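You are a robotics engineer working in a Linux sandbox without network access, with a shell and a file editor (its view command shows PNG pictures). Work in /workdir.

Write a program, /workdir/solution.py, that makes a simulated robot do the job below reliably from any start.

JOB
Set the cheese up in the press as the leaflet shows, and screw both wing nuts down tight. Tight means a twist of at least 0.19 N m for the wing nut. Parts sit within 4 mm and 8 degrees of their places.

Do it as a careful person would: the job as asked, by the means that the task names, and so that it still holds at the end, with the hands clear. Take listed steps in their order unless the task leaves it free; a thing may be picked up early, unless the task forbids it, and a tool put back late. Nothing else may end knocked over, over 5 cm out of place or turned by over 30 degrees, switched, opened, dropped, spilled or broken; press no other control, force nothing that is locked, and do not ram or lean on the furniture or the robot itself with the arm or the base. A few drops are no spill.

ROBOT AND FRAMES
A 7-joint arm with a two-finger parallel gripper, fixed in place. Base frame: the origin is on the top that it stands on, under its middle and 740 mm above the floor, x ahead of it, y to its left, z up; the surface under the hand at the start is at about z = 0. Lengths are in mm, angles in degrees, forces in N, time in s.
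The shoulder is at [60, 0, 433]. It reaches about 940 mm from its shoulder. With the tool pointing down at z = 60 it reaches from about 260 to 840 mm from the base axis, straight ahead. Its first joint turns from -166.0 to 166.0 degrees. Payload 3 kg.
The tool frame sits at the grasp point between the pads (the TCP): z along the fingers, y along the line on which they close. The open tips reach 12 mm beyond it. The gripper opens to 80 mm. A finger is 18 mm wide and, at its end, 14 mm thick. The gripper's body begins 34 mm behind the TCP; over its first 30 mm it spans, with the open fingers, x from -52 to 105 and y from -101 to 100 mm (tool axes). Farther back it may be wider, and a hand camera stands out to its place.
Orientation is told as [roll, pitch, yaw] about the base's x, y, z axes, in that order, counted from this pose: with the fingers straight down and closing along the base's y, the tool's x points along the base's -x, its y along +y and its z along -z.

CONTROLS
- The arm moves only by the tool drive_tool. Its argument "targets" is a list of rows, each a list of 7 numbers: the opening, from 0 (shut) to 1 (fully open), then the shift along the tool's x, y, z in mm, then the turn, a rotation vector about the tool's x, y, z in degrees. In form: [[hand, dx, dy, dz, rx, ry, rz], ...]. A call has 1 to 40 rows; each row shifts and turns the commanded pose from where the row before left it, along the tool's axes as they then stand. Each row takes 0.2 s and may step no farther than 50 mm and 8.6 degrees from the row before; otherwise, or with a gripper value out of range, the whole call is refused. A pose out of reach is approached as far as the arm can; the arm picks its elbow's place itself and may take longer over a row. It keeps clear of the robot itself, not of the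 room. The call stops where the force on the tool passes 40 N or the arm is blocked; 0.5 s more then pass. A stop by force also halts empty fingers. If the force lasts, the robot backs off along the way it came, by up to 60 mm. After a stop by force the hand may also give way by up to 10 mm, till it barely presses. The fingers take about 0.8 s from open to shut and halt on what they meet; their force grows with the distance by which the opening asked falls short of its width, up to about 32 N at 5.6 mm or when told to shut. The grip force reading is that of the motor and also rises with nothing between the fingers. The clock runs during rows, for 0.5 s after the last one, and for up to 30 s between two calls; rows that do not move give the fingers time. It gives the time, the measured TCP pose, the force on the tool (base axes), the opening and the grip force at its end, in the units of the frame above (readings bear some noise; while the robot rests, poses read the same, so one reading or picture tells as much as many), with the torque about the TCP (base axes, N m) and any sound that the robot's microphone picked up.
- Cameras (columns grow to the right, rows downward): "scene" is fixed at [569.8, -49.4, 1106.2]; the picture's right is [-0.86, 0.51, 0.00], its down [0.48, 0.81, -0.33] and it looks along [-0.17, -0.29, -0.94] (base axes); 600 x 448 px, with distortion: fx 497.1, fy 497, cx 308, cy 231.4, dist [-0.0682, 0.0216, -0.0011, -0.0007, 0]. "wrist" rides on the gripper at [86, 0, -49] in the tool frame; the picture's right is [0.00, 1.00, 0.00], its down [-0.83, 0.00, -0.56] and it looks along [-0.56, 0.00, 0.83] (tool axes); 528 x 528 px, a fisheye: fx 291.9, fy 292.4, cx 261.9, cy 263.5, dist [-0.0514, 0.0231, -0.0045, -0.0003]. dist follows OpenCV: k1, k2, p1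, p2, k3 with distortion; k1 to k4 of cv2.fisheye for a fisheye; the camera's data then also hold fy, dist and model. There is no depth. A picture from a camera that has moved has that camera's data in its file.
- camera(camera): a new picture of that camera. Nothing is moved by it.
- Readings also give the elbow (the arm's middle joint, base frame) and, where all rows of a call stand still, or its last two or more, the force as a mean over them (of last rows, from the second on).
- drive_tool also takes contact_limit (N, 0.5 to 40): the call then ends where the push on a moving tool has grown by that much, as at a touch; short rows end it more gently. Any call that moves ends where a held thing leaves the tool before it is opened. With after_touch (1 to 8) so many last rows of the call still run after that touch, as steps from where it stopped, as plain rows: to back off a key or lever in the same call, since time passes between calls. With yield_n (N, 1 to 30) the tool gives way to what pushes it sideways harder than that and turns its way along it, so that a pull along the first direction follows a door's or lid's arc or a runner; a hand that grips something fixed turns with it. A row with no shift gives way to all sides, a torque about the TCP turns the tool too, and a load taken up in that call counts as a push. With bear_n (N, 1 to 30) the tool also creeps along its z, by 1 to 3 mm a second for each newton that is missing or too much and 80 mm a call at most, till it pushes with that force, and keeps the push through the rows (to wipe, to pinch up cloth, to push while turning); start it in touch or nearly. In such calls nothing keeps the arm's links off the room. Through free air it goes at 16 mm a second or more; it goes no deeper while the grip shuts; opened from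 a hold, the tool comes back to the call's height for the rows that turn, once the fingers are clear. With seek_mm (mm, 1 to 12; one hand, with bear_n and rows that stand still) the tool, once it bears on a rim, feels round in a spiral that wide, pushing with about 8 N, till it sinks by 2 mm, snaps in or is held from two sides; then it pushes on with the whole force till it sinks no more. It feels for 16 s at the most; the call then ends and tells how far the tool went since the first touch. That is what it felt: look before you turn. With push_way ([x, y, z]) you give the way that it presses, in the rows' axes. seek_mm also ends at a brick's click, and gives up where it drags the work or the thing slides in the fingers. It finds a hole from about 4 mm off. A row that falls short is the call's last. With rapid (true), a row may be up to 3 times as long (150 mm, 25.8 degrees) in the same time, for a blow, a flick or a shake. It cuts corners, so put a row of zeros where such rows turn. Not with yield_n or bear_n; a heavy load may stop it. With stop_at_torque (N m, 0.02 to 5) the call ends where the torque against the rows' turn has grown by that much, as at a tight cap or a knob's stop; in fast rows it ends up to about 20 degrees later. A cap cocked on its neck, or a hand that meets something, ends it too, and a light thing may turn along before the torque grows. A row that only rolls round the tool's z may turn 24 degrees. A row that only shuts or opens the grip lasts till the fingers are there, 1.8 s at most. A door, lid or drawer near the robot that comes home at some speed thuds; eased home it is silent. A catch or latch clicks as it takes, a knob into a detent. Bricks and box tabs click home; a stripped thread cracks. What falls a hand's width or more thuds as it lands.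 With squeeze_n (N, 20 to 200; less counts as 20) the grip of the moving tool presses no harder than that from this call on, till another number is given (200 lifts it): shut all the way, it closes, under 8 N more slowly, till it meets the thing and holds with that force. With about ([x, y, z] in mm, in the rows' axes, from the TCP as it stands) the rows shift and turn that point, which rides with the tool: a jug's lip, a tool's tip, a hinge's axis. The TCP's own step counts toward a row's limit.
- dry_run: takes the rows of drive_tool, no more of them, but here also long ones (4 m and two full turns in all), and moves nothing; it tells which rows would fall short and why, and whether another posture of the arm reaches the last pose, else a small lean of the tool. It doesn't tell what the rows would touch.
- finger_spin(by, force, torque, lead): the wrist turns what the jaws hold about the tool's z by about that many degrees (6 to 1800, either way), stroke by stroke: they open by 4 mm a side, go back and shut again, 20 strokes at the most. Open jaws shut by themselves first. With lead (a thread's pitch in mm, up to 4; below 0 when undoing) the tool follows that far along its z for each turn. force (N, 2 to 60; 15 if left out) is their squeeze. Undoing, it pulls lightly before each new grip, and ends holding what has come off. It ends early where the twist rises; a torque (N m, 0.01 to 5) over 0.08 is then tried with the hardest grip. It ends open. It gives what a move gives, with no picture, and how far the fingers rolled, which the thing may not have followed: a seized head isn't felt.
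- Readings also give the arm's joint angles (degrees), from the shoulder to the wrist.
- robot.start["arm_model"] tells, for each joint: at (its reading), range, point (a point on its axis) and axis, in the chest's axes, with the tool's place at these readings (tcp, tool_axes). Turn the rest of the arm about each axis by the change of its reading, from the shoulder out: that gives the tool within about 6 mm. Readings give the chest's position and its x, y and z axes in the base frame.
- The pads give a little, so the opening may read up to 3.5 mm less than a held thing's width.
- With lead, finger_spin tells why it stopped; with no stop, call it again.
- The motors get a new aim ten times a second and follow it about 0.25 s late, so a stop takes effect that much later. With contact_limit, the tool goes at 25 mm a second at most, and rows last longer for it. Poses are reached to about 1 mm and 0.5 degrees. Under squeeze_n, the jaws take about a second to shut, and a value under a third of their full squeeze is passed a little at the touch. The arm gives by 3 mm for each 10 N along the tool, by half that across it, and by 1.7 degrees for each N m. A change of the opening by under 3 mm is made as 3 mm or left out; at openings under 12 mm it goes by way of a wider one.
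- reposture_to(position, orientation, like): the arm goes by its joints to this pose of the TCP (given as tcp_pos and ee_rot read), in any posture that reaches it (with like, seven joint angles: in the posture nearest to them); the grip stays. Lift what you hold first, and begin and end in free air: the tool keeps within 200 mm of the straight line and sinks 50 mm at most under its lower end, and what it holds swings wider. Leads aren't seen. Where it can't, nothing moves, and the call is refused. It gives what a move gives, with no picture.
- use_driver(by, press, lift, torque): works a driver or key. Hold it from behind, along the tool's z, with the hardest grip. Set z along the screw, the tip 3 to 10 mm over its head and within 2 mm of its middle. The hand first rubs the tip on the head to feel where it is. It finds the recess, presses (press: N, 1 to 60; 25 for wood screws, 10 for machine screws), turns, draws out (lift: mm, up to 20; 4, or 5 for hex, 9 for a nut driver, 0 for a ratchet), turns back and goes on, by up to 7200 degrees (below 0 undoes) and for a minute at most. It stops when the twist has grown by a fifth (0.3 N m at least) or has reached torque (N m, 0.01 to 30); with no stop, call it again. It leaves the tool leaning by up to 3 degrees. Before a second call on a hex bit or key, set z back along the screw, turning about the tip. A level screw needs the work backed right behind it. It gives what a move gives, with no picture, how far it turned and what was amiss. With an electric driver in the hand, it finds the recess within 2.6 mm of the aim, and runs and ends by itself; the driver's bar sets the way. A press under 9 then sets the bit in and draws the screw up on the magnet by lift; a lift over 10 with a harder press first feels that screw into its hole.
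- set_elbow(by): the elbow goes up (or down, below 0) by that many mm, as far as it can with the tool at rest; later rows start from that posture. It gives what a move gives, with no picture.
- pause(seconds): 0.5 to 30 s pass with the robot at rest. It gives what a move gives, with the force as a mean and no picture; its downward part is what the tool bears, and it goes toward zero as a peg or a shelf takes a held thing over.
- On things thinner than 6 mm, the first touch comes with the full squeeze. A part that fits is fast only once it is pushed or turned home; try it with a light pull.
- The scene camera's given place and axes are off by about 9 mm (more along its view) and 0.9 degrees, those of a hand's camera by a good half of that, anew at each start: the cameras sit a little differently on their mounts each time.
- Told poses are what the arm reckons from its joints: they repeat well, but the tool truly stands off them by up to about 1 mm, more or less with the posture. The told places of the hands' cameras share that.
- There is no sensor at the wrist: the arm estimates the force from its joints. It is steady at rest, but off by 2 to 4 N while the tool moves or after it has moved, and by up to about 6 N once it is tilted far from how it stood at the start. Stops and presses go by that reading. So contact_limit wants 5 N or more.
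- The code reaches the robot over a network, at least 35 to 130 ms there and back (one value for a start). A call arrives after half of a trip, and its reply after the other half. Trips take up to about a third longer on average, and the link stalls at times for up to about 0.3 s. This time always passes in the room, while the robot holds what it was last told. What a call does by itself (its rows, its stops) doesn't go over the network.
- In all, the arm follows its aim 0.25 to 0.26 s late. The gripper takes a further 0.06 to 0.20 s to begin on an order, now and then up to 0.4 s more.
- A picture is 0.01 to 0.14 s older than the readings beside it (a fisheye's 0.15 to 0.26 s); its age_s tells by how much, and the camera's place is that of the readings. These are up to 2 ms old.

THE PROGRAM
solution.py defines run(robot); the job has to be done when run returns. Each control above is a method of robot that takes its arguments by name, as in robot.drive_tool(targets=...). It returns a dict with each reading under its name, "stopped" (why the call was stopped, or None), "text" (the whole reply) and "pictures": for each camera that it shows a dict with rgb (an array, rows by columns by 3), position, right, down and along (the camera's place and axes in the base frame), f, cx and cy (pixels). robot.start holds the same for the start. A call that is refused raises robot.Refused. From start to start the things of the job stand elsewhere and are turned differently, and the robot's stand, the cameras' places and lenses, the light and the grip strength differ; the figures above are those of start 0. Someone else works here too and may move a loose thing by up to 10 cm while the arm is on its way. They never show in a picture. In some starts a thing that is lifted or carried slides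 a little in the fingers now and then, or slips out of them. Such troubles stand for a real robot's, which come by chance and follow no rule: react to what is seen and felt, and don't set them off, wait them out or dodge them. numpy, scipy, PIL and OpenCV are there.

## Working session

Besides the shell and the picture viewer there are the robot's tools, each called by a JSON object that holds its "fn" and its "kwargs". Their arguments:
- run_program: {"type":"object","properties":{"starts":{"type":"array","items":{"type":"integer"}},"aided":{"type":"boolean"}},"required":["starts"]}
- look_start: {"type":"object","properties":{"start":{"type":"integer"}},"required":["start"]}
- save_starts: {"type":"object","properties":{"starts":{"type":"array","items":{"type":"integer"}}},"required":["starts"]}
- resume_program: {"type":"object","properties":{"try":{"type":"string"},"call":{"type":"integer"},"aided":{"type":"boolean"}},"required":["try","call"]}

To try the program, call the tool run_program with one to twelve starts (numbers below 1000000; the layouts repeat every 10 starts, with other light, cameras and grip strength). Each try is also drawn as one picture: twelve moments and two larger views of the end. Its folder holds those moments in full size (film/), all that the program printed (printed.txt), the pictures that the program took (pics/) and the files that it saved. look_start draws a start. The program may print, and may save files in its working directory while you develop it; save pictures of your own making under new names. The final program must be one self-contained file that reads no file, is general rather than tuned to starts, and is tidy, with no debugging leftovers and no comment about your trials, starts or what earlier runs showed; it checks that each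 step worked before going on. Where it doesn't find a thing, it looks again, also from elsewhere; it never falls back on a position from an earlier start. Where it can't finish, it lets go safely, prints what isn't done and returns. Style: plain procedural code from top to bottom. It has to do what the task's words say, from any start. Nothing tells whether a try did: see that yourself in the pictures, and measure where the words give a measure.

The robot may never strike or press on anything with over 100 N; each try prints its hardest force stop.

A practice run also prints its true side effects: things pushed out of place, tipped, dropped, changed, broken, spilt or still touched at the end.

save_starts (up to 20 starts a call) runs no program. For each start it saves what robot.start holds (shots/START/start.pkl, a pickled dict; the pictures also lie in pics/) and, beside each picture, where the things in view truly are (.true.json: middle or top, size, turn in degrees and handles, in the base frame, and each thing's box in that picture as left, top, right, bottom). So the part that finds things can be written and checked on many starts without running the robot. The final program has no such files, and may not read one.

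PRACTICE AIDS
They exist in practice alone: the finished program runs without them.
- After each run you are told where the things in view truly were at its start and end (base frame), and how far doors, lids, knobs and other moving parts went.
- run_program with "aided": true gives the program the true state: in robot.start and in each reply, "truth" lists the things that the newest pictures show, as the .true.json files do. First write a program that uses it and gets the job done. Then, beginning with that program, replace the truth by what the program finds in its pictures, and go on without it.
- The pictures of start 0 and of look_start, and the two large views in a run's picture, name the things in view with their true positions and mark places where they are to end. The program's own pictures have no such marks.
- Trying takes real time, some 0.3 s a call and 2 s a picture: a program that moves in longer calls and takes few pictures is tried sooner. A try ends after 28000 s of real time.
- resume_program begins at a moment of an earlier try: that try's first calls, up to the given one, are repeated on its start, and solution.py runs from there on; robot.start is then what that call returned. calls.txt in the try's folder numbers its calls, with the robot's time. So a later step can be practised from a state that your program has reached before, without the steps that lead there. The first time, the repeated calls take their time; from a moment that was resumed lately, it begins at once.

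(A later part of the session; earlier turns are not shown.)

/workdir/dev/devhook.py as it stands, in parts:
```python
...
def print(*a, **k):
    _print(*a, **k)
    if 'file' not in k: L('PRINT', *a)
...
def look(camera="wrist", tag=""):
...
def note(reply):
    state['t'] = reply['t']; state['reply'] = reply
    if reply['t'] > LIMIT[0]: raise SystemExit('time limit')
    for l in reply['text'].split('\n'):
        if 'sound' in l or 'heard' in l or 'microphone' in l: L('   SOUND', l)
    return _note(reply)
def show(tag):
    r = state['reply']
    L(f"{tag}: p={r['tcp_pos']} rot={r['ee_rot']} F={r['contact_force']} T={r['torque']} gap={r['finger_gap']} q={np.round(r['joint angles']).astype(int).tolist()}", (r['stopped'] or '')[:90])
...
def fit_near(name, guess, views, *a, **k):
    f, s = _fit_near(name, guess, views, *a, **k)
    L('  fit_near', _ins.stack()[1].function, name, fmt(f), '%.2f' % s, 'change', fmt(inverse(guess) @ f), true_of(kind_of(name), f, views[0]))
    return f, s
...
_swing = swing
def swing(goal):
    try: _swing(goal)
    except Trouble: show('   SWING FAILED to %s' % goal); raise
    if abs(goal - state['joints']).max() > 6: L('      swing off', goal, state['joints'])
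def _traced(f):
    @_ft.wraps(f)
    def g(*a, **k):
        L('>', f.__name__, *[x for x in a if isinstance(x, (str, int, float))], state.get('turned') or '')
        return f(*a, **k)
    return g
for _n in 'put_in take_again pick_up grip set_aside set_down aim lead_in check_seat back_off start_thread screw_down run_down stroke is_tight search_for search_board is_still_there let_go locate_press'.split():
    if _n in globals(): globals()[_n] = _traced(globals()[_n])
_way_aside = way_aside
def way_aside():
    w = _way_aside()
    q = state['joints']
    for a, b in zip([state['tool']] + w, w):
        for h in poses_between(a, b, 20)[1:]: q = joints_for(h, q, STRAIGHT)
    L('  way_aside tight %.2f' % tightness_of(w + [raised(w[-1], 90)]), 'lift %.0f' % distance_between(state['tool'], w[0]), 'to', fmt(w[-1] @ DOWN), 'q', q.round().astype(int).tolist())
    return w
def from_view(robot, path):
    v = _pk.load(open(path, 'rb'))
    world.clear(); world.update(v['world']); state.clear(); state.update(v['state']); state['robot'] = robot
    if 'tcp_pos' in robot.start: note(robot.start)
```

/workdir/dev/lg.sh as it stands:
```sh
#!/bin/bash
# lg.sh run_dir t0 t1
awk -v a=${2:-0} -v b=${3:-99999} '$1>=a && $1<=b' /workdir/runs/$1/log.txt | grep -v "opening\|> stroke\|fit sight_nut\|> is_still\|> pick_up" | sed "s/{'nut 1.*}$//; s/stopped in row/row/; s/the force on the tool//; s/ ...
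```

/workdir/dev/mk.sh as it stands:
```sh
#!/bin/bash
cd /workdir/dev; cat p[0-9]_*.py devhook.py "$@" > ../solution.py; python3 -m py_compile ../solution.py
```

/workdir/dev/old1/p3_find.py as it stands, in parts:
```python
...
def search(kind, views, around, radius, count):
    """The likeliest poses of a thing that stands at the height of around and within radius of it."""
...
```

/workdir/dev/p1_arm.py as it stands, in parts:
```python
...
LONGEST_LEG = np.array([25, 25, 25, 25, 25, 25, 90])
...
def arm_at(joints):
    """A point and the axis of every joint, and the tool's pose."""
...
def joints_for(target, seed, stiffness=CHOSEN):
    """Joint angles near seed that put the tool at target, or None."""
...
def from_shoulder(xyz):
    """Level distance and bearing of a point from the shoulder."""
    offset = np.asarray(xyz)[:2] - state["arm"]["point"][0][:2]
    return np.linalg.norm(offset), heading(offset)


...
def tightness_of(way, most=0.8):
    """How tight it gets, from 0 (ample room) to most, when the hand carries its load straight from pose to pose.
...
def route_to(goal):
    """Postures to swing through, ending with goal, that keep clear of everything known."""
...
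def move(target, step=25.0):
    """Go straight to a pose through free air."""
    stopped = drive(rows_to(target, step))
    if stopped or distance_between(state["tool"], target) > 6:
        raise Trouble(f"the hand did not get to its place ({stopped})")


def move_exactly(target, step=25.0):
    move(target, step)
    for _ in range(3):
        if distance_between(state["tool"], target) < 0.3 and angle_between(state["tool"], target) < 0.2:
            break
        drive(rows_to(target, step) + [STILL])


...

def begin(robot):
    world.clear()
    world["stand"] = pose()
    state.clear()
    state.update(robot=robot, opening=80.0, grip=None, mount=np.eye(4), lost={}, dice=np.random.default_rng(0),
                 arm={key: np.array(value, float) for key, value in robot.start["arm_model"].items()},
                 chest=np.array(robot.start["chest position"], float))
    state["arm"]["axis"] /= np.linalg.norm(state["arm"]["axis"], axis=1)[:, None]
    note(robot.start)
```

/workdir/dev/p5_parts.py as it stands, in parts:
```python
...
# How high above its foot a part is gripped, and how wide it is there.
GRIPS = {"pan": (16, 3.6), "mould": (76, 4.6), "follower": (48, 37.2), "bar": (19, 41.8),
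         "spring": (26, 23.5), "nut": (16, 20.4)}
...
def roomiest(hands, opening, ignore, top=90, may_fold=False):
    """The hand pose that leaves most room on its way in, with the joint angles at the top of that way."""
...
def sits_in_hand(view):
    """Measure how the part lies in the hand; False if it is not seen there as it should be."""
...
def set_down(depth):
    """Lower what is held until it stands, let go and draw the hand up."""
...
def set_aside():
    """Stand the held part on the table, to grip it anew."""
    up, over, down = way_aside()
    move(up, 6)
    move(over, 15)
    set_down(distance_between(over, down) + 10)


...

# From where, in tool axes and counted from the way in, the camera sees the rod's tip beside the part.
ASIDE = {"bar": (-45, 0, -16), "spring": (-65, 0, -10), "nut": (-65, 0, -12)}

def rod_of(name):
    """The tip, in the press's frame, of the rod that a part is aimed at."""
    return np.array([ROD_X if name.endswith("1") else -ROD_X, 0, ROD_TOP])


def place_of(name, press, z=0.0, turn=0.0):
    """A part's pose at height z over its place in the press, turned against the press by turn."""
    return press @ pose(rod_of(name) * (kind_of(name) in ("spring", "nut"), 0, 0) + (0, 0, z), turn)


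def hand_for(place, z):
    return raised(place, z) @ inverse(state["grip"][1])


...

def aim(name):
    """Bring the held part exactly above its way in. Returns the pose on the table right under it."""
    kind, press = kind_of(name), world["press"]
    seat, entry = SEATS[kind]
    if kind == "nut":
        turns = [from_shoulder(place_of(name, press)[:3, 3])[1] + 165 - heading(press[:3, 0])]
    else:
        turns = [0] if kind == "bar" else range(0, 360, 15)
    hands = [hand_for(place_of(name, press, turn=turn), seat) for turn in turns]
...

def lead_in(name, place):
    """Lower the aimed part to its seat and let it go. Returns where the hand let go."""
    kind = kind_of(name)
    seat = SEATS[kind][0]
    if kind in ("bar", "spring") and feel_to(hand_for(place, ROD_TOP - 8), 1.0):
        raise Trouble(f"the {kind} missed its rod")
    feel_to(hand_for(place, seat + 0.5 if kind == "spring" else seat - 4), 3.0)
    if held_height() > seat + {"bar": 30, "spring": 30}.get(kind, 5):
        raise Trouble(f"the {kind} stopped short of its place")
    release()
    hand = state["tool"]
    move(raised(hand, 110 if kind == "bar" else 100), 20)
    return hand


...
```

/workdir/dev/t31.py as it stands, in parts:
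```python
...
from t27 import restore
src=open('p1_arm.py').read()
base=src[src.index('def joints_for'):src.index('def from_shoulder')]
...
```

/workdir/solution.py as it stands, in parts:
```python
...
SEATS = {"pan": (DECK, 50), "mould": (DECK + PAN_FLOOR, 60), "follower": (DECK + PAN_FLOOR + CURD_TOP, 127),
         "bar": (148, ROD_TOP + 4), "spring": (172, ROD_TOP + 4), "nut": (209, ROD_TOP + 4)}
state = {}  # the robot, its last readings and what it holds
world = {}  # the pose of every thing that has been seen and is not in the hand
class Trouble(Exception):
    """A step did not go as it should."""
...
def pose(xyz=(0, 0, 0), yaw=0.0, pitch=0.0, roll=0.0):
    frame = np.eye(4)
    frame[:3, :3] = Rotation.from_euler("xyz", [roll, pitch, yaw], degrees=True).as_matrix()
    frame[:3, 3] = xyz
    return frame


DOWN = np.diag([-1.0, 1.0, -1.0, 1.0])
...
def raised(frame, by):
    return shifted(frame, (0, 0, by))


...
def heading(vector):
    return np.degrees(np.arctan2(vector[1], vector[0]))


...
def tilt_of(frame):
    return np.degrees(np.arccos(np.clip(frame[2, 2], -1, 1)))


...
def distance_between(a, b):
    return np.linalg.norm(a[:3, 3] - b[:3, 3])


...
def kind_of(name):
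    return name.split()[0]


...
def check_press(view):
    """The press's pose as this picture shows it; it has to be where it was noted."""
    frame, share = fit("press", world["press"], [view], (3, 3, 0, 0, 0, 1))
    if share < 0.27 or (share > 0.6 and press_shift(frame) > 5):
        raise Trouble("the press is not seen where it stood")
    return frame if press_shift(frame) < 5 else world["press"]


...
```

View /workdir/v/a.png

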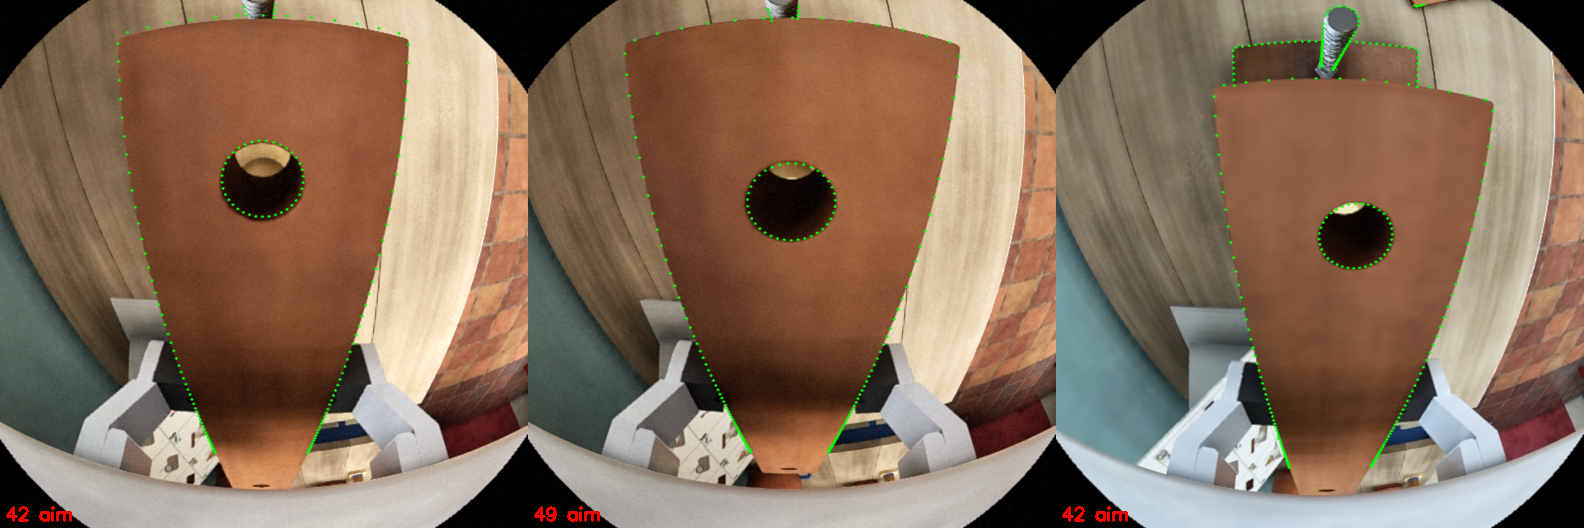

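```bash
cd /workdir/dev; for s in 77 81 74 82 76; do echo "== $s"; grep -n "PRINT Mishap" ../runs/025_start$s/log.txt | cut -c1-120; done; T=$(grep "above the bar" ../runs/025_start77/log.txt | awk '{print int($1)}'); ./lg.sh 025_start77 $((T-20)) $((T+75)) 190 | grep -v "travelled\|circle"; echo; ./lg.sh 025_start74 480 800 190 | grep -v "travelled\|circle\|look_round"
```

```text
== 77
71: 116.3 PRINT Mishap: the mould slipped out of the fingers.
163: 274.2 PRINT Mishap: the fingers met something above the bar.
== 81
154: 253.8 PRINT Mishap: the hand did not get to its place (stopped in row 5: the held thing left the tool; the commande
== 74
273: 497.2 PRINT Mishap: the nut slipped out of the fingers.
362: 759.9 PRINT Mishap: the fingers did not close well on the nut.
== 82
49:  77.2 PRINT Mishap: the fingers did not close well on the pan.
106: 178.6 PRINT Mishap: the mould slipped out of the fingers.
== 76
47:  81.7 PRINT Mishap: the pan slipped out of the fingers.
 254.7 drive feel_to 15 : p=[541.0, -77.1, 135.4] rot=[-0.2, 0.2, 46.8] F=[-1.3, 0.4, 0.1] gap=37.4 q=[-9, 25, 0, 138, -1, 17, -55] row 15: touch
 257.4 > check_seat follower 
 258.5 look 29 check_seat p=[540. -77.7 235. ] rpy=[-0.1 0.7 46.8] gap 53.4
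 258.5 fit check_press press p=[540.8 -77.8 0. ] rpy=[0. 0. 1.8] 0.86 change p=[ 0.3 -0.1 0. ] rpy=[ 0. 0. -0.] 
 258.5 fit_near check_seat follower p=[539.9 -78.6 89.1] rpy=[-0.2 0.7 46.8] 0.77 change p=[-1.1 0.1 1.1] rpy=[-0.2 0.7 -0. ] 
 258.5 > grip bar 
 267.4 swing off [ -31.6 18.4 -11. 170.6 -21.8 -9.4 -203. ] [ -30.4 18.9 -15.4 169.5 -33.9 -9.2 -193.8]
 268.5 look 30 is_still_there p=[ 285.9 -170.4 109. ] rpy=[ -0.2 0. -177.8] gap 53.4
 268.5 find bar 140 p=[ 248.6 -171.7 0. ] rpy=[0. 0. 2.3] 0.68 0.48 0.52 0.47 0.42 
 273.2 drive feel_to 11 : p=[287.0, -169.9, 36.2] rot=[0.4, -0.1, -177.6] F=[0.4, 0.3, 0.4] gap=64.4 q=[-20, 41, -22, 161, -36, -24, -185] row 9: touch
 274.2 drive feel_to 4 : p=[287.1, -170.1, 36.3] rot=[0.3, -0.1, -177.6] F=[-0.1, -0.3, -0.8] gap=64.4 q=[-20, 41, -22, 161, -36, -24, -185] row 2: touch
 274.2 PRINT Mishap: the fingers met something above the bar.
 274.2 > back_off 
 278.2 drive back_off 7 {'contact_limit': 20}: p=[286.8, -170.3, 96.2] rot=[0.2, -0.1, -177.6] F=[0.1, 0.2, -1.3] gap=64.4 q=[-24, 24, -23, 167, -44, -13, -184] 
 278.2 > locate_press 
 300.5 find press 160 p=[540.5 -77.8 0. ] rpy=[0. 0. 1.8] 0.89 0.3 
 300.5 > search_for bar 
 307.9 look 35 look_round p=[ 293.1 -211.8 209.7] rpy=[ 0.1 -0.2 -42.3] gap 64.4
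 311.9 look 36 look_round p=[ 293.2 -212. 209.5] rpy=[ 0. 0. 42.6] gap 64.4
 315.9 look 37 look_round p=[ 293. -212.2 209.5] rpy=[ -0.2 0. 127.9] gap 64.4
 315.9 find_fallen bar 180 p=[ 181.1 -200.2 1.7] rpy=[ 1. -0. 3.4] 0.98 0.98 0.98 0.98 0.66 0.61 0.71 0.69 0.66 0.58 0.58 0.58 0.66 0.67 0.61 0.49 0.47 0.4 0.59 0.55 0.54 
 315.9 > grip bar 
 333.8 swing off [-51.1 24.3 8.4 149.5 151.8 -7.3 -18.8] [-50.5 23.9 9.9 150.5 145. -7.3 -10. ]
 334.8 look 38 is_still_there p=[ 219.4 -197.8 109.2] rpy=[ -0.1 -0.2 -176.4] gap 64.4
 334.8 find bar 140 p=[ 180.2 -200.8 0. ] rpy=[0. 0. 3.4] 0.68 0.5 0.52 0.5 
 339.7 drive feel_to 11 : p=[217.7, -198.7, 17.8] rot=[0.0, 0.1, -176.5] F=[1.2, 1.1, -0.5] gap=64.4 q=[-32, 42, -6, 144, 144, 7, -5] 
 341.4 > set_aside 
 341.4 way_aside tight 0.00 lift 18 to p=[ 278. -228.5 18.2] rpy=[ -0.1 0. -176.3] q [-40, 44, 4, 134, 139, -4, 0]
 345.3 > set_down 28.000000000000004 
 347.5 drive feel_to 10 : p=[277.9, -228.9, 18.0] rot=[-0.1, 0.0, -176.3] F=[0.5, 0.4, -0.6] gap=41.8 q=[-40, 44, 4, 134, 136, -3, 3] row 8: touch
 348.7 drive feel_to 4 : p=[278.0, -228.9, 17.9] rot=[-0.1, 0.0, -176.3] F=[0.1, 1.2, -1.2] gap=41.8 q=[-39, 44, 4, 134, 136, -3, 3] row 3: touch

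 486.0 look 39 is_still_there p=[ 389.5 -199.7 106. ] rpy=[ 0. -0.2 -61.6] gap 36.2
 486.0 find nut 2 140 p=[ 389.4 -199.1 0. ] rpy=[ 0. 0. 118.2] 0.92 
 491.1 drive feel_to 10 : p=[388.6, -199.2, 16.3] rot=[0.0, 0.3, -62.1] F=[-0.1, 0.0, 1.0] gap=43.2 q=[-32, 41, 0, 147, 1, -8, 30] 
 493.4 look 40 grip p=[ 388.7 -199.2 16.3] rpy=[ 0. 0.3 -62.1] gap 20.3
 493.4 fit_near sits_in_hand nut 2 p=[ 389.1 -198. 1.3] rpy=[ 0. 0.6 -61.7] 0.67 change p=[-1.2 0.1 1.3] rpy=[0. 0.6 0.1] 
 493.4 fit_near sits_in_hand nut 2 p=[ 389.2 -198.2 1.2] rpy=[ 0. -0. -61.7] 0.66 change p=[ 0.2 -0. -0.1] rpy=[ 0. -0. 0.2] 
 497.2 PRINT Mishap: the nut slipped out of the fingers.
 497.2 > back_off 
 502.7 drive back_off 7 {'contact_limit': 20}: p=[388.2, -198.7, 161.2] rot=[0.0, 0.3, -62.1] F=[0.8, 0.2, 0.7] gap=15.9 q=[-31, 11, 0, 158, 1, 12, 30] 
 502.7 > locate_press 
 522.8 find press 160 p=[ 348.1 -439.5 0. ] rpy=[ 0. 0. 127.2] 0.86 0.37 0.38 0.34 
 522.8 > search_for nut 2 
 529.5 swing off [-31. 0.3 0. 159.3 0. 20.3 0. ] [-40.1 0.3 9. 159.4 -0.6 20.3 0.4]
 533.5 swing off [-31.1 0.3 0. 159.3 0. 20.3 -85. ] [-39.1 0.5 8. 159.3 -0.1 20.3 -85.1]
 537.5 swing off [ -31.1 0.3 -0. 159.3 0. 20.3 -170. ] [ -38.3 0.4 7.2 159.3 0.1 20.3 -170.2]
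 538.6 find board 140 p=[ 262.5 -131.9 0. ] rpy=[ 0. 0. 153.2] 0.79 0.4 0.39 0.43 0.28 
 538.6 find_fallen nut 2 180 p=[ 415. -179.3 16.1] rpy=[121.8 0.6 144.2] 0.95 0.96 0.52 0.38 0.4 0.23 0.42 0.46 0.44 0.41 0.36 0.2 0.96 0.43 0.44 0.27 0.23 0.21 
 538.6 > grip nut 2 
 577.1 look 48 is_still_there p=[ 462.2 -115.4 80.5] rpy=[ 0.1 45.1 53.9] gap 15.9
 577.1 fit_near is_still_there nut 2 p=[ 414.8 -179.8 16.1] rpy=[121.8 0.6 144.7] 0.87 change p=[-0.2 -0.3 -0.4] rpy=[-0. 0.4 -0.3] 
 582.5 drive feel_to 10 : p=[425.2, -166.8, 16.4] rot=[-0.4, 44.7, 54.0] F=[-0.9, 0.2, 1.8] gap=74.5 q=[31, 56, -34, 132, -13, 28, -39] 
 584.2 > set_aside 
 584.2 way_aside tight 0.60 lift 55 to p=[ 387.1 -177.4 23.8] rpy=[ 0.2 -32.4 53.9] q [-92, 57, 34, 146, -26, 1, -95]
 607.6 > set_down 65.0 
 612.3 drive feel_to 22 : p=[387.3, -177.6, 23.7] rot=[0.3, -32.7, 53.8] F=[0.1, 0.6, -0.6] gap=50.8 q=[-92, 57, 34, 146, -25, 1, -96] row 21: touch
 613.5 drive feel_to 4 : p=[387.3, -177.2, 23.4] rot=[0.3, -32.7, 53.7] F=[0.5, 0.4, -1.1] gap=50.8 q=[-92, 57, 34, 146, -25, 1, -96] row 3: touch
 616.4 > grip nut 2 
 624.1 look 49 is_still_there p=[ 384.8 -179.6 106. ] rpy=[ -0.2 -0.1 143.7] gap 66.7
 624.1 find nut 2 140 NONE 0.3 0.3 0.28 
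 624.1 fit_near is_still_there nut 2 p=[ 384.2 -175.8 0. ] rpy=[ 0. 0. 147.7] 0.14 change p=[ 2.9 -2.5 0. ] rpy=[0. 0. 3.9] 
 624.1 > search_for nut 2 
 635.2 swing off [-28.5 -1.6 0. 162. 0. 19.6 -85. ] [-20.8 -1.5 -7.8 161.8 -0.5 19.7 -84.7]
 639.3 swing off [ -28.5 -1.5 -0. 161.9 0. 19.6 -170. ] [ -18. -1.5 -10.7 161.9 -0.4 19.6 -170. ]
 640.4 find board 140 p=[ 262.1 -131.3 0. ] rpy=[ 0. 0. 153.4] 0.76 0.41 0.42 0.36 0.3 
 640.4 find_fallen nut 2 180 p=[ 394.1 -167. 16. ] rpy=[121.6 -0.1 144. ] 0.96 0.49 0.96 0.96 0.47 0.46 0.49 0.96 0.46 
 673.0 look 53 is_still_there p=[ 400.7 -157.8 106.2] rpy=[ 0.1 0. 150. ] gap 66.7
 673.0 fit_near is_still_there nut 2 p=[ 394.1 -167.4 16. ] rpy=[121.6 -0.1 144.2] 0.84 change p=[-0.2 -0.2 -0.4] rpy=[ 0. 0.2 -0.1] 
 678.3 drive feel_to 11 : p=[401.6, -158.3, 16.5] rot=[0.1, 0.0, 150.0] F=[0.2, -0.3, 1.5] gap=45.8 q=[-25, 41, 0, 148, -1, -10, -174] 
 683.9 > set_aside 
 683.9 way_aside tight 0.00 lift 55 to p=[ 431.3 -218.8 16.9] rpy=[ -0. 0. 150.5] q [-31, 42, 0, 140, -3, -2, -178]
 689.2 > set_down 65.0 
 693.8 drive feel_to 22 : p=[431.4, -218.8, 16.7] rot=[0.2, 0.0, 150.5] F=[-0.9, 0.2, 0.7] gap=14.5 q=[-30, 42, 0, 140, -2, -2, -179] row 20: touch
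 694.9 drive feel_to 4 : p=[431.4, -218.8, 16.6] rot=[0.2, 0.0, 150.5] F=[-1.4, 0.8, 2.5] gap=14.5 q=[-30, 42, 0, 140, -2, -2, -179] row 2: touch
 698.0 > grip nut 2 
 698.0 > search_for nut 2 
 713.1 find board 140 p=[ 261.1 -131.7 0. ] rpy=[ 0. 0. 153.5] 0.87 0.27 0.4 0.37 0.45 
 713.1 find_fallen nut 2 180 p=[ 427.4 -224.9 10.5] rpy=[ 89.9 -0.6 149.9] 0.92 0.92 0.44 0.91 0.45 0.29 0.29 0.37 0.28 0.92 0.92 0.44 0.91 0.46 0.43 
 751.2 look 57 is_still_there p=[ 469.1 -153.2 80.9] rpy=[ 0.2 44.9 60.1] gap 30.4
 751.2 fit_near is_still_there nut 2 p=[ 426.7 -224.8 10.5] rpy=[ 89.9 -0.6 149.4] 0.73 change p=[ 0.6 -0. -0.3] rpy=[-0. -0.4 -0. ] 
 757.4 drive feel_to 11 : p=[435.4, -208.6, 16.3] rot=[0.3, 45.1, 59.6] F=[1.5, 0.1, 2.1] gap=73.7 q=[31, 61, -39, 131, -10, 23, -48] 
 759.9 PRINT Mishap: the fingers did not close well on the nut.
 759.9 > back_off 
 764.1 drive back_off 7 {'contact_limit': 20}: p=[435.4, -209.1, 76.5] rot=[0.3, 45.1, 59.6] F=[-0.1, -0.6, -2.0] gap=15.9 q=[36, 52, -45, 136, -11, 26, -51] 
 764.1 > locate_press 
 787.0 find press 160 p=[ 347.9 -439.6 0. ] rpy=[ 0. 0. 127.2] 0.85 0.36 0.36 0.32 0.14 
 787.0 > search_for nut 2 
```

```bash
cd /workdir/runs; python3 - <<'E'
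import glob,re,numpy as np
for d in sorted(glob.glob('025_*')):
    L=open(d+'/log.txt').read().split('\n'); want=None; out=[]
    for l in L:
        m=re.search(r'way_aside tight ([\d.]+) lift (\d+).* q (\[.*\])',l)
        if m: want=(m[1],m[2],np.array(eval(m[3])))
        m=re.search(r'feel_to.* q=(\[.*?\])',l)
        if m and want: out.append('%s/%s/%d'%(want[0],want[1],abs(np.array(eval(m[1]))-want[2]).max())); want=None
    print(d,*out[:8])
E
```

```text
025_start71 0.00/18/3 0.00/18/3 0.00/70/12 0.08/45/5
025_start72 0.00/18/4 0.01/18/213 0.00/18/19 0.00/18/1 0.00/18/2 0.00/18/1 0.00/18/2 0.00/18/2
025_start73 0.00/18/1 0.00/18/3 0.25/45/7
025_start74 0.00/18/0 0.12/70/6 0.08/45/7 0.60/55/1 0.00/55/1 0.60/55/2
025_start75 0.00/18/1 0.09/70/5 0.02/45/6
025_start76 0.00/18/1 0.00/18/3 0.12/45/2 0.13/70/5
025_start77 0.00/18/4 0.00/18/3
025_start78 0.00/18/4 0.00/18/3 0.04/70/4 0.03/45/4
025_start79 0.00/18/1 0.00/18/3 0.25/45/4 0.41/45/6
025_start80 0.00/18/2 0.18/45/7 0.07/45/5
025_start81 0.00/18/3 0.00/18/4 0.00/45/6 0.06/45/5
025_start82 0.00/18/3 0.02/18/3 0.13/45/4 0.07/45/4
```

```bash
cd /workdir/dev; ./lg.sh 025_start74 787 960 190 | grep -v "travelled\|circle\|look_round\|swing off"; cd ../runs; grep -H "find_fallen \(nut\|spring\)" 02[1-5]_*/log.txt | grep -v NONE | sed 's/  */ /g; s/\/log.txt//' | cut -c1-110
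```

```text
 787.0 find press 160 p=[ 347.9 -439.6 0. ] rpy=[ 0. 0. 127.2] 0.85 0.36 0.36 0.32 0.14 
 787.0 > search_for nut 2 
 803.1 find board 140 p=[ 260.9 -131.4 0. ] rpy=[ 0. 0. 153.5] 0.9 0.47 0.35 0.43 0.42 
 803.1 find_fallen nut 2 180 p=[ 360.2 -247.3 15.8] rpy=[121.6 -0.7 141.7] 0.92 0.92 0.92 0.92 0.38 0.36 0.92 0.92 0.32 0.21 0.27 0.29 
 803.1 > grip nut 2 
 841.3 look 65 is_still_there p=[ 408.8 -184.5 80.2] rpy=[-0.3 45. 51.9] gap 15.9
 841.3 fit_near is_still_there nut 2 p=[ 359.6 -246.6 15.8] rpy=[121.6 -0.7 141.6] 0.79 change p=[0.9 0.1 0.2] rpy=[-0. -0.1 0.1] 
 847.0 drive feel_to 11 : p=[369.6, -233.6, 16.4] rot=[-0.3, 45.0, 51.9] F=[1.2, -0.1, 0.4] gap=74.5 q=[29, 60, -39, 138, -6, 18, -48] 
 848.5 > set_aside 
 848.5 way_aside tight 0.60 lift 55 to p=[ 361.4 -214.1 23.4] rpy=[ -0. -32.4 51.9] q [-98, 56, 34, 146, -22, 4, -102]
 876.2 > set_down 65.0 
 880.2 drive feel_to 22 : p=[361.2, -214.3, 35.2] rot=[0.0, -32.0, 51.7] F=[1.5, 1.8, -1.0] gap=50.8 q=[-99, 54, 36, 147, -21, 4, -102] row 17: touch
 881.3 drive feel_to 8 : p=[362.0, -215.0, 33.5] rot=[0.2, -31.8, 50.9] F=[-1.4, 1.5, -0.2] gap=50.8 q=[-99, 54, 35, 147, -21, 4, -101] row 3: touch
 884.3 > grip nut 2 
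 892.0 look 66 is_still_there p=[ 360.3 -217.4 106.2] rpy=[ 0.1 0.1 141.9] gap 66.7
 892.0 find nut 2 140 p=[ 355.7 -220.8 0. ] rpy=[ 0. 0. 142.1] 0.86 0.39 
 897.4 drive feel_to 10 : p=[355.6, -220.3, 15.7] rot=[-0.3, -0.1, 142.3] F=[-0.9, -0.2, 0.5] gap=43.8 q=[-37, 41, -1, 149, -4, -11, -176] 
 899.7 look 67 grip p=[ 355.6 -220.1 15.7] rpy=[ -0.3 -0.1 142.3] gap 20.3
 899.7 fit_near sits_in_hand nut 2 p=[ 356.8 -221.5 1.7] rpy=[ -0. 0.1 143.6] 0.77 change p=[-1.3 -0.2 1.7] rpy=[-0. 0.1 1.5] 
 899.7 fit_near sits_in_hand nut 2 p=[ 356.8 -221.5 1.7] rpy=[ -0. 0. 143.5] 0.74 change p=[ 0. -0. -0.] rpy=[-0. 0. 1.4] 
 903.5 > aim nut 2 
 908.8 look 68 aim p=[ 268.8 -295.3 249.9] rpy=[ -0.2 -0.2 106.2] gap 20.3
 908.8 fit_near sits_in_hand nut 2 p=[ 269. -296.4 235.4] rpy=[ 0.1 -0.4 107.8] 0.73 change p=[ 0.6 -0.3 -0.5] rpy=[-0. -0.3 0.4] 
 908.8 fit_near sits_in_hand nut 2 p=[ 269. -296.5 235.4] rpy=[ 0.1 -0.1 107.8] 0.73 change p=[-0.1 0. 0.1] rpy=[-0. 0. 0.5] 
 908.8 fit check_press press p=[ 349.3 -438.9 0. ] rpy=[ 0. 0. -52.8] 0.82 change p=[0.5 1.9 0. ] rpy=[0. 0. 0.2] 
 908.8 fit_near aim press p=[ 349. -439.3 0. ] rpy=[ 0. 0. -53.] 0.72 change p=[0.6 1.4 0. ] rpy=[ 0. 0. -0.] 
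 915.4 > start_thread nut 2 
 917.5 drive feel_to 18 : p=[288.1, -357.8, 233.8] rot=[-0.3, -0.3, 105.7] F=[0.2, -1.4, -0.5] gap=20.3 q=[-52, 1, -5, 152, 1, 27, -164] row 7: touch
 921.5 drive roll 17 {'bear_n': 5}: p=[287.8, -359.3, 232.8] rot=[0.3, 0.1, -134.5] F=[-1.4, -0.8, 5.7] gap=20.3 q=[-42, 2, -15, 152, 1, 26, 76] 
 923.4 drive start_thread 8 {'contact_limit': 7}: p=[287.8, -359.3, 232.8] rot=[0.3, 0.1, -134.6] F=[-0.1, -3.3, 0.0] gap=20.3 q=[-42, 2, -15, 152, 1, 26, 76] row 6: touch
 933.4 look 69 sight_nut p=[ 319.4 -375.6 291.9] rpy=[ 0.1 0.1 -27.5] gap 64.4
 933.4 fit check_press press p=[ 348. -438.3 0. ] rpy=[ 0. 0. -53.] 0.89 change p=[-0.7 1.3 0. ] rpy=[ 0. 0. -0.] 
 933.4 sight_nut nut 2 218.3 p=[ 288.7 -359.5 217. ] rpy=[ 0. 0. -133.7]
 933.4 > run_down nut 2 
 939.1 drive feel_to 6 : p=[289.4, -360.1, 232.8] rot=[-0.2, 0.0, 45.9] F=[-1.8, -1.2, 0.2] gap=64.4 q=[-42, 2, -16, 152, 1, 26, -104] 
 943.9 drive roll 10 {'stop_at_torque': 0.55}: p=[288.4, -358.7, 232.2] rot=[-0.1, 0.3, -102.1] F=[-4.6, 2.1, 0.4] gap=20.3 q=[-36, 2, -21, 152, 2, 27, 43] 
 953.3 drive roll 12 {'stop_at_torque': 0.55}: p=[288.7, -357.8, 231.2] rot=[0.0, 0.1, -102.1] F=[0.2, 5.5, 2.4] gap=20.3 q=[-33, 2, -24, 152, 2, 26, 43] 
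022_start41: 452.4 find_fallen spring 1 180 p=[ 321.8 -153.5 23.9] rpy=[ 91.4 0. 117.2] 0.69 0.69 0.54 0.93 0.
022_start41: 610.1 find_fallen nut 1 180 p=[264.6 -63.8 10.9] rpy=[ -0.1 0.1 148.3] 0.92 0.92 0.91 0.91 0.91 0
024_start64: 296.2 find_fallen spring 1 180 p=[ 243.9 -225.9 10.8] rpy=[ 0.4 -0.3 -0. ] 0.96 0.48 0.57 0.99 0.
024_start65: 630.5 find_fallen nut 1 180 p=[439.7 32.6 0.5] rpy=[ 0.4 -0. 16.7] 0.97 0.97 0.96 0.93 0.93 0.93 
024_start65: 683.9 find_fallen nut 1 180 p=[439.2 32.3 0.5] rpy=[ 0.2 0.1 16.6] 0.97 0.49 0.96 0.92 0.92 0.62 
024_start65: 736.5 find_fallen nut 1 180 p=[441.7 21.2 0.5] rpy=[-0.3 0.1 15.2] 0.98 0.97 0.97 0.94 0.95 0.95 
024_start66: 653.6 find_fallen nut 2 180 p=[373.2 -78.5 -0.2] rpy=[-0.2 -0.1 4.9] 0.8 0.59 0.8 0.81 0.81 0.81 
024_start68: 522.8 find_fallen nut 1 180 p=[294.7 28.8 1.2] rpy=[ 0.4 -0.7 15. ] 0.81 0.82 0.81 0.85 0.85 0.85
024_start69: 402.9 find_fallen spring 1 180 p=[262.4 9.6 12. ] rpy=[0.1 0.9 0. ] 0.83 0.83 0.83 0.88 0.87 0.87
024_start69: 480.0 find_fallen spring 1 180 p=[ 313.3 -203. 13.1] rpy=[91. 0. 65.7] 0.62 0.63 0.62 
024_start69: 651.1 find_fallen spring 1 180 p=[843.8 166.6 18. ] rpy=[100.6 0.2 108. ] 0.61 0.61 0.62 0.61 0.6
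024_start69: 846.7 find_fallen nut 1 180 p=[426.4 69.8 1.9] rpy=[ 0.9 0.1 12.1] 0.77 0.45 0.47 0.81 0.81 0.81 
025_start74: 538.6 find_fallen nut 2 180 p=[ 415. -179.3 16.1] rpy=[121.8 0.6 144.2] 0.95 0.96 0.52 0.38 0.4 0
025_start74: 640.4 find_fallen nut 2 180 p=[ 394.1 -167. 16. ] rpy=[121.6 -0.1 144. ] 0.96 0.49 0.96 0.96 0.47
025_start74: 713.1 find_fallen nut 2 180 p=[ 427.4 -224.9 10.5] rpy=[ 89.9 -0.6 149.9] 0.92 0.92 0.44 0.91 0.4
025_start74: 803.1 find_fallen nut 2 180 p=[ 360.2 -247.3 15.8] rpy=[121.6 -0.7 141.7] 0.92 0.92 0.92 0.92 0.3
```

```bash
cd /workdir/dev; python3 - <<'E'
s=open('p1_arm.py').read()
old=s[s.index('def swing(goal)'):s.index('def begin')]
new='''def swing(goal):
    """Go by the joints, in legs so short that the arm keeps to the planned way."""
    legs = int((abs(goal - state["joints"]) / LONGEST_LEG).max()) + 1
    for joints in np.linspace(state["joints"], goal, legs + 1)[1:]:
        tool = arm_at(joints)[2]
        angles = Rotation.from_matrix((tool @ DOWN)[:3, :3]).as_euler("xyz", degrees=True)
        reply = state["robot"].reposture_to(position=tool[:3, 3].tolist(), orientation=angles.tolist(),
                                            like=joints.tolist())
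        if note(reply)["stopped"]:
            raise Trouble(f"the arm was stopped on its way ({reply['stopped']})")


def travel(goal):
    """Take the arm to the joint angles goal, round everything in the way. If it refuses, set out from higher up."""
    if goal is None:
        raise Trouble("a place is out of reach")
    for _ in range(4):
        with contextlib.suppress(state["robot"].Refused):
            for joints in route_to(goal):
                swing(joints)
            return
        higher = raised(state["tool"], 60)
        if tightness_of([higher]) < 1:
            move(higher)
    raise Trouble("the arm cannot swing to its place")


'''
s=s.replace(old,new)
open('p1_arm.py','w').write(s)

s=open('p5_parts.py').read()
s=s.replace('"pan": (16, 3.6)','"pan": (17, 3.6)')
s=s.replace('''    """Stand the held part on the table, to grip it anew."""
    up, over, down = way_aside()
    move(up, 6)
    move(over, 15)
    set_down(distance_between(over, down) + 10)
''','''    """Stand the held part on the table, to grip it anew. If it is still tipped, let it settle on its foot unpressed."""
    up, over, down = way_aside()
    tipped = 25 < tilt_of(down @ state["grip"][1]) < 55
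    move(up, 6)
    move(over, 15)
    set_down(distance_between(over, down) + (-3 if tipped else 10))
''')
old=s[s.index("# From where, in tool axes"):s.index('def rod_of')]
new='''# From where, in tool axes and counted from the way in, the camera may see the rod's tip beside the part.
LOOKOUTS = {"bar": [(-45, 0, -16), (-10, 65, -16), (-10, -65, -16)],
            "spring": [(-65, 0, -10), (-30, 35, -12), (-30, -35, -12)],
            "nut": [(-65, 0, -12), (-30, 35, -12), (-30, -35, -12)]}


'''
s=s.replace(old,new)
old=s[s.index('def aim(name)'):s.index('def lead_in')]
new='''def sight_way_in(name, place, joints):
    """Measure, from close above its place, how the part lies in the hand and where the press or its rod stands."""
    kind = kind_of(name)
    for count, offset in enumerate(LOOKOUTS.get(kind, [(0, 0, -12)])):
        lookout = hand_for(place, SEATS[kind][1]) @ pose(offset)
        if not count:
            travel(joints_for(raised(lookout, 15), joints))
        move(lookout)
        view = look()
        if not sits_in_hand(view) or (kind == "nut" and tilt_of(state["tool"] @ state["grip"][1]) > 4):
            raise Trouble(f"the {kind} has turned in the fingers")
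        if kind in LOOKOUTS:
            press, share = fit_near("press", world["press"], [view], (3, 3, 0, 0, 0, 0), near=rod_of(name), trust=0.1)
            if share > 0.55:
                return press
    check_press(view)
    return world["press"]


def aim(name):
    """Bring the held part exactly above its way in. Returns the pose on the table right under it."""
    kind, press = kind_of(name), world["press"]
    seat, entry = SEATS[kind]
    if kind == "nut":
        turns = [from_shoulder(place_of(name, press)[:3, 3])[1] + 165 - heading(press[:3, 0])]
    else:
        turns = [0] if kind == "bar" else range(0, 360, 15)
    hands = [hand_for(place_of(name, press, turn=turn), seat) for turn in turns]
    choice = roomiest(hands, GRIPS[kind][1] + 16, [], entry - seat + 30)
    if not choice:
        raise Trouble(f"the hand has no room to put the {kind} in")
    turn = next(turn for turn, hand in zip(turns, hands) if hand is choice[0])
    press = sight_way_in(name, place_of(name, press, turn=turn), choice[1])
    place = place_of(name, press, turn=turn)
    if kind in ("mould", "follower"):
        place[:2, 3] = (place[:2, 3] + world["pan" if kind == "mould" else "mould"][:2, 3]) / 2
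    move(hand_for(place, entry + 8))
    move_exactly(hand_for(place, entry))
    return place


'''
s=s.replace(old,new)
open('p5_parts.py','w').write(s)
s=open('devhook.py').read()
s=s.replace("except Trouble: show('   SWING","except Exception: show('   SWING")
open('devhook.py','w').write(s)
E
grep -n "ASIDE" p[0-9]_*.py; awk 'length>120' p[0-9]_*.py
# dev variant: take every look-out, log each fit, aim by the last one
cat > all_looks.py <<'E'
_src = _ins.getsource(sight_way_in).replace("if share > 0.55:", "if share > 0.55 and count == 2:")
exec(_src)
E
python3 - <<'E'
s=open('p5_parts.py').read()
f=s[s.index('def sight_way_in'):s.index('def aim(name)')]
open('all_looks.py','w').write(f.replace("if share > 0.55:", "if share > 0.55 and count == 2:"))
E
./mk.sh all_looks.py; tail -22 ../solution.py
```

```text
    v = _pk.load(open(path, 'rb'))
    world.clear(); world.update(v['world']); state.clear(); state.update(v['state']); state['robot'] = robot
    if 'tcp_pos' in robot.start: note(robot.start)
def sight_way_in(name, place, joints):
    """Measure, from close above its place, how the part lies in the hand and where the press or its rod stands."""
    kind = kind_of(name)
    for count, offset in enumerate(LOOKOUTS.get(kind, [(0, 0, -12)])):
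        lookout = hand_for(place, SEATS[kind][1]) @ pose(offset)
        if not count:
            travel(joints_for(raised(lookout, 15), joints))
        move(lookout)
        view = look()
        if not sits_in_hand(view) or (kind == "nut" and tilt_of(state["tool"] @ state["grip"][1]) > 4):
            raise Trouble(f"the {kind} has turned in the fingers")
        if kind in LOOKOUTS:
            press, share = fit_near("press", world["press"], [view], (3, 3, 0, 0, 0, 0), near=rod_of(name), trust=0.1)
            if share > 0.55 and count == 2:
                return press
    check_press(view)
    return world["press"]
```

{"fn": "run_program", "kwargs": {"starts": [72,63,64]}}

```text
start 72: the program ran to its end; ended at 1348 s after 794 calls; force stops 0; side effects: none; picture: runs/026_start72/film.png
truly, at the start (base frame, mm): press base middle [547.0, -70.0, 110.0], turned 170.0 degrees; whey pan middle [787.0, -68.0, 10.0], turned 180.0 degrees; cheese mould middle [709.0, 156.0, 43.0], turned 174.0 degrees; wooden follower middle [905.0, 133.0, 30.0], turned -159.0 degrees; press bar middle [224.0, -162.0, 12.0], turned 169.0 degrees; press spring middle [330.0, 64.0, 28.0], turned -163.0 degrees; press spring middle [253.0, 41.0, 28.0], turned -163.0 degrees; wing nut middle [316.0, 128.0, 24.0], turned -163.0 degrees; wing nut middle [229.0, 102.0, 24.0], turned -163.0 degrees; peg board middle [283.0, 82.0, 10.0], turned -163.0 degrees
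truly, at the end (base frame, mm): press base middle [545.0, -69.0, 110.0], turned 171.0 degrees; whey pan middle [546.0, -68.0, 42.0], turned 179.0 degrees; cheese mould middle [546.0, -69.0, 78.0], turned 180.0 degrees; wooden follower middle [547.0, -68.0, 118.0], turned 116.0 degrees; press bar middle [547.0, -69.0, 160.0], turned -10.0 degrees; press spring middle [645.0, -86.0, 190.0], turned 160.0 degrees; press spring middle [447.0, -53.0, 190.0], turned -135.0 degrees; wing nut middle [644.0, -86.0, 223.0], turned 157.0 degrees; wing nut middle [447.0, -53.0, 223.0], turned -22.0 degrees; leaflet middle [930.0, -281.0, 133.0], turned 171.0 degrees
Mishap: the bar slipped out of the fingers.
Mishap: the spring slipped out of the fingers.
Mishap: the arm was stopped on its way (the held thing left the tool; the commanded pose is now the measured one).
Mishap: the nut did not take the thread.
The cheese is set up in the press and both wing nuts are tight.

start 63: the program ran to its end; ended at 848 s after 521 calls; force stops 0; side effects: none; picture: runs/026_start63/film.png
truly, at the start (base frame, mm): press base middle [431.0, -332.0, 110.0], turned 131.0 degrees; whey pan middle [568.0, -568.0, 10.0], turned 154.0 degrees; cheese mould middle [666.0, -304.0, 43.0], turned 132.0 degrees; wooden follower middle [739.0, -449.0, 30.0], turned 139.0 degrees; press bar middle [172.0, -186.0, 12.0], turned 108.0 degrees; press spring middle [340.0, -95.0, 28.0], turned 146.0 degrees; press spring middle [274.0, -50.0, 28.0], turned 146.0 degrees; wing nut middle [380.0, -44.0, 24.0], turned 146.0 degrees; wing nut middle [306.0, 7.0, 24.0], turned 146.0 degrees; peg board middle [324.0, -47.0, 10.0], turned 146.0 degrees
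truly, at the end (base frame, mm): press base middle [432.0, -332.0, 110.0], turned 131.0 degrees; whey pan middle [434.0, -331.0, 42.0], turned 150.0 degrees; cheese mould middle [433.0, -331.0, 78.0], turned 146.0 degrees; wooden follower middle [433.0, -332.0, 118.0], turned 120.0 degrees; press bar middle [432.0, -331.0, 160.0], turned -49.0 degrees; press spring middle [367.0, -256.0, 190.0], turned 158.0 degrees; press spring middle [498.0, -406.0, 190.0], turned 127.0 degrees; wing nut middle [366.0, -256.0, 223.0], turned -54.0 degrees; wing nut middle [497.0, -407.0, 223.0], turned -58.0 degrees; leaflet middle [394.0, -727.0, 133.0], turned 134.0 degrees
The cheese is set up in the press and both wing nuts are tight.

start 64: the program ran to its end; ended at 941 s after 581 calls; force stops 0; side effects: none; picture: runs/026_start64/film.png
truly, at the start (base frame, mm): press base middle [347.0, -440.0, 110.0], turned 126.0 degrees; whey pan middle [524.0, -646.0, 10.0], turned 122.0 degrees; cheese mould middle [594.0, -377.0, 43.0], turned 127.0 degrees; wooden follower middle [700.0, -557.0, 30.0], turned 119.0 degrees; press bar middle [90.0, -274.0, 12.0], turned 145.0 degrees; press spring middle [285.0, -176.0, 28.0], turned 153.0 degrees; press spring middle [214.0, -139.0, 28.0], turned 153.0 degrees; wing nut middle [319.0, -120.0, 24.0], turned 153.0 degrees; wing nut middle [239.0, -79.0, 24.0], turned 153.0 degrees; peg board middle [263.0, -131.0, 10.0], turned 153.0 degrees
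truly, at the end (base frame, mm): press base middle [348.0, -440.0, 110.0], turned 126.0 degrees; whey pan middle [349.0, -439.0, 42.0], turned 68.0 degrees; cheese mould middle [348.0, -441.0, 78.0], turned -145.0 degrees; wooden follower middle [349.0, -440.0, 118.0], turned 111.0 degrees; press bar middle [348.0, -441.0, 160.0], turned -53.0 degrees; press spring middle [288.0, -360.0, 190.0], turned 175.0 degrees; press spring middle [407.0, -522.0, 190.0], turned 128.0 degrees; wing nut middle [407.0, -521.0, 223.0], turned -71.0 degrees; wing nut middle [288.0, -360.0, 223.0], turned -74.0 degrees; leaflet middle [379.0, -849.0, 133.0], turned 128.0 degrees
Mishap: the mould stopped short of its place.
The cheese is set up in the press and both wing nuts are tight.
```

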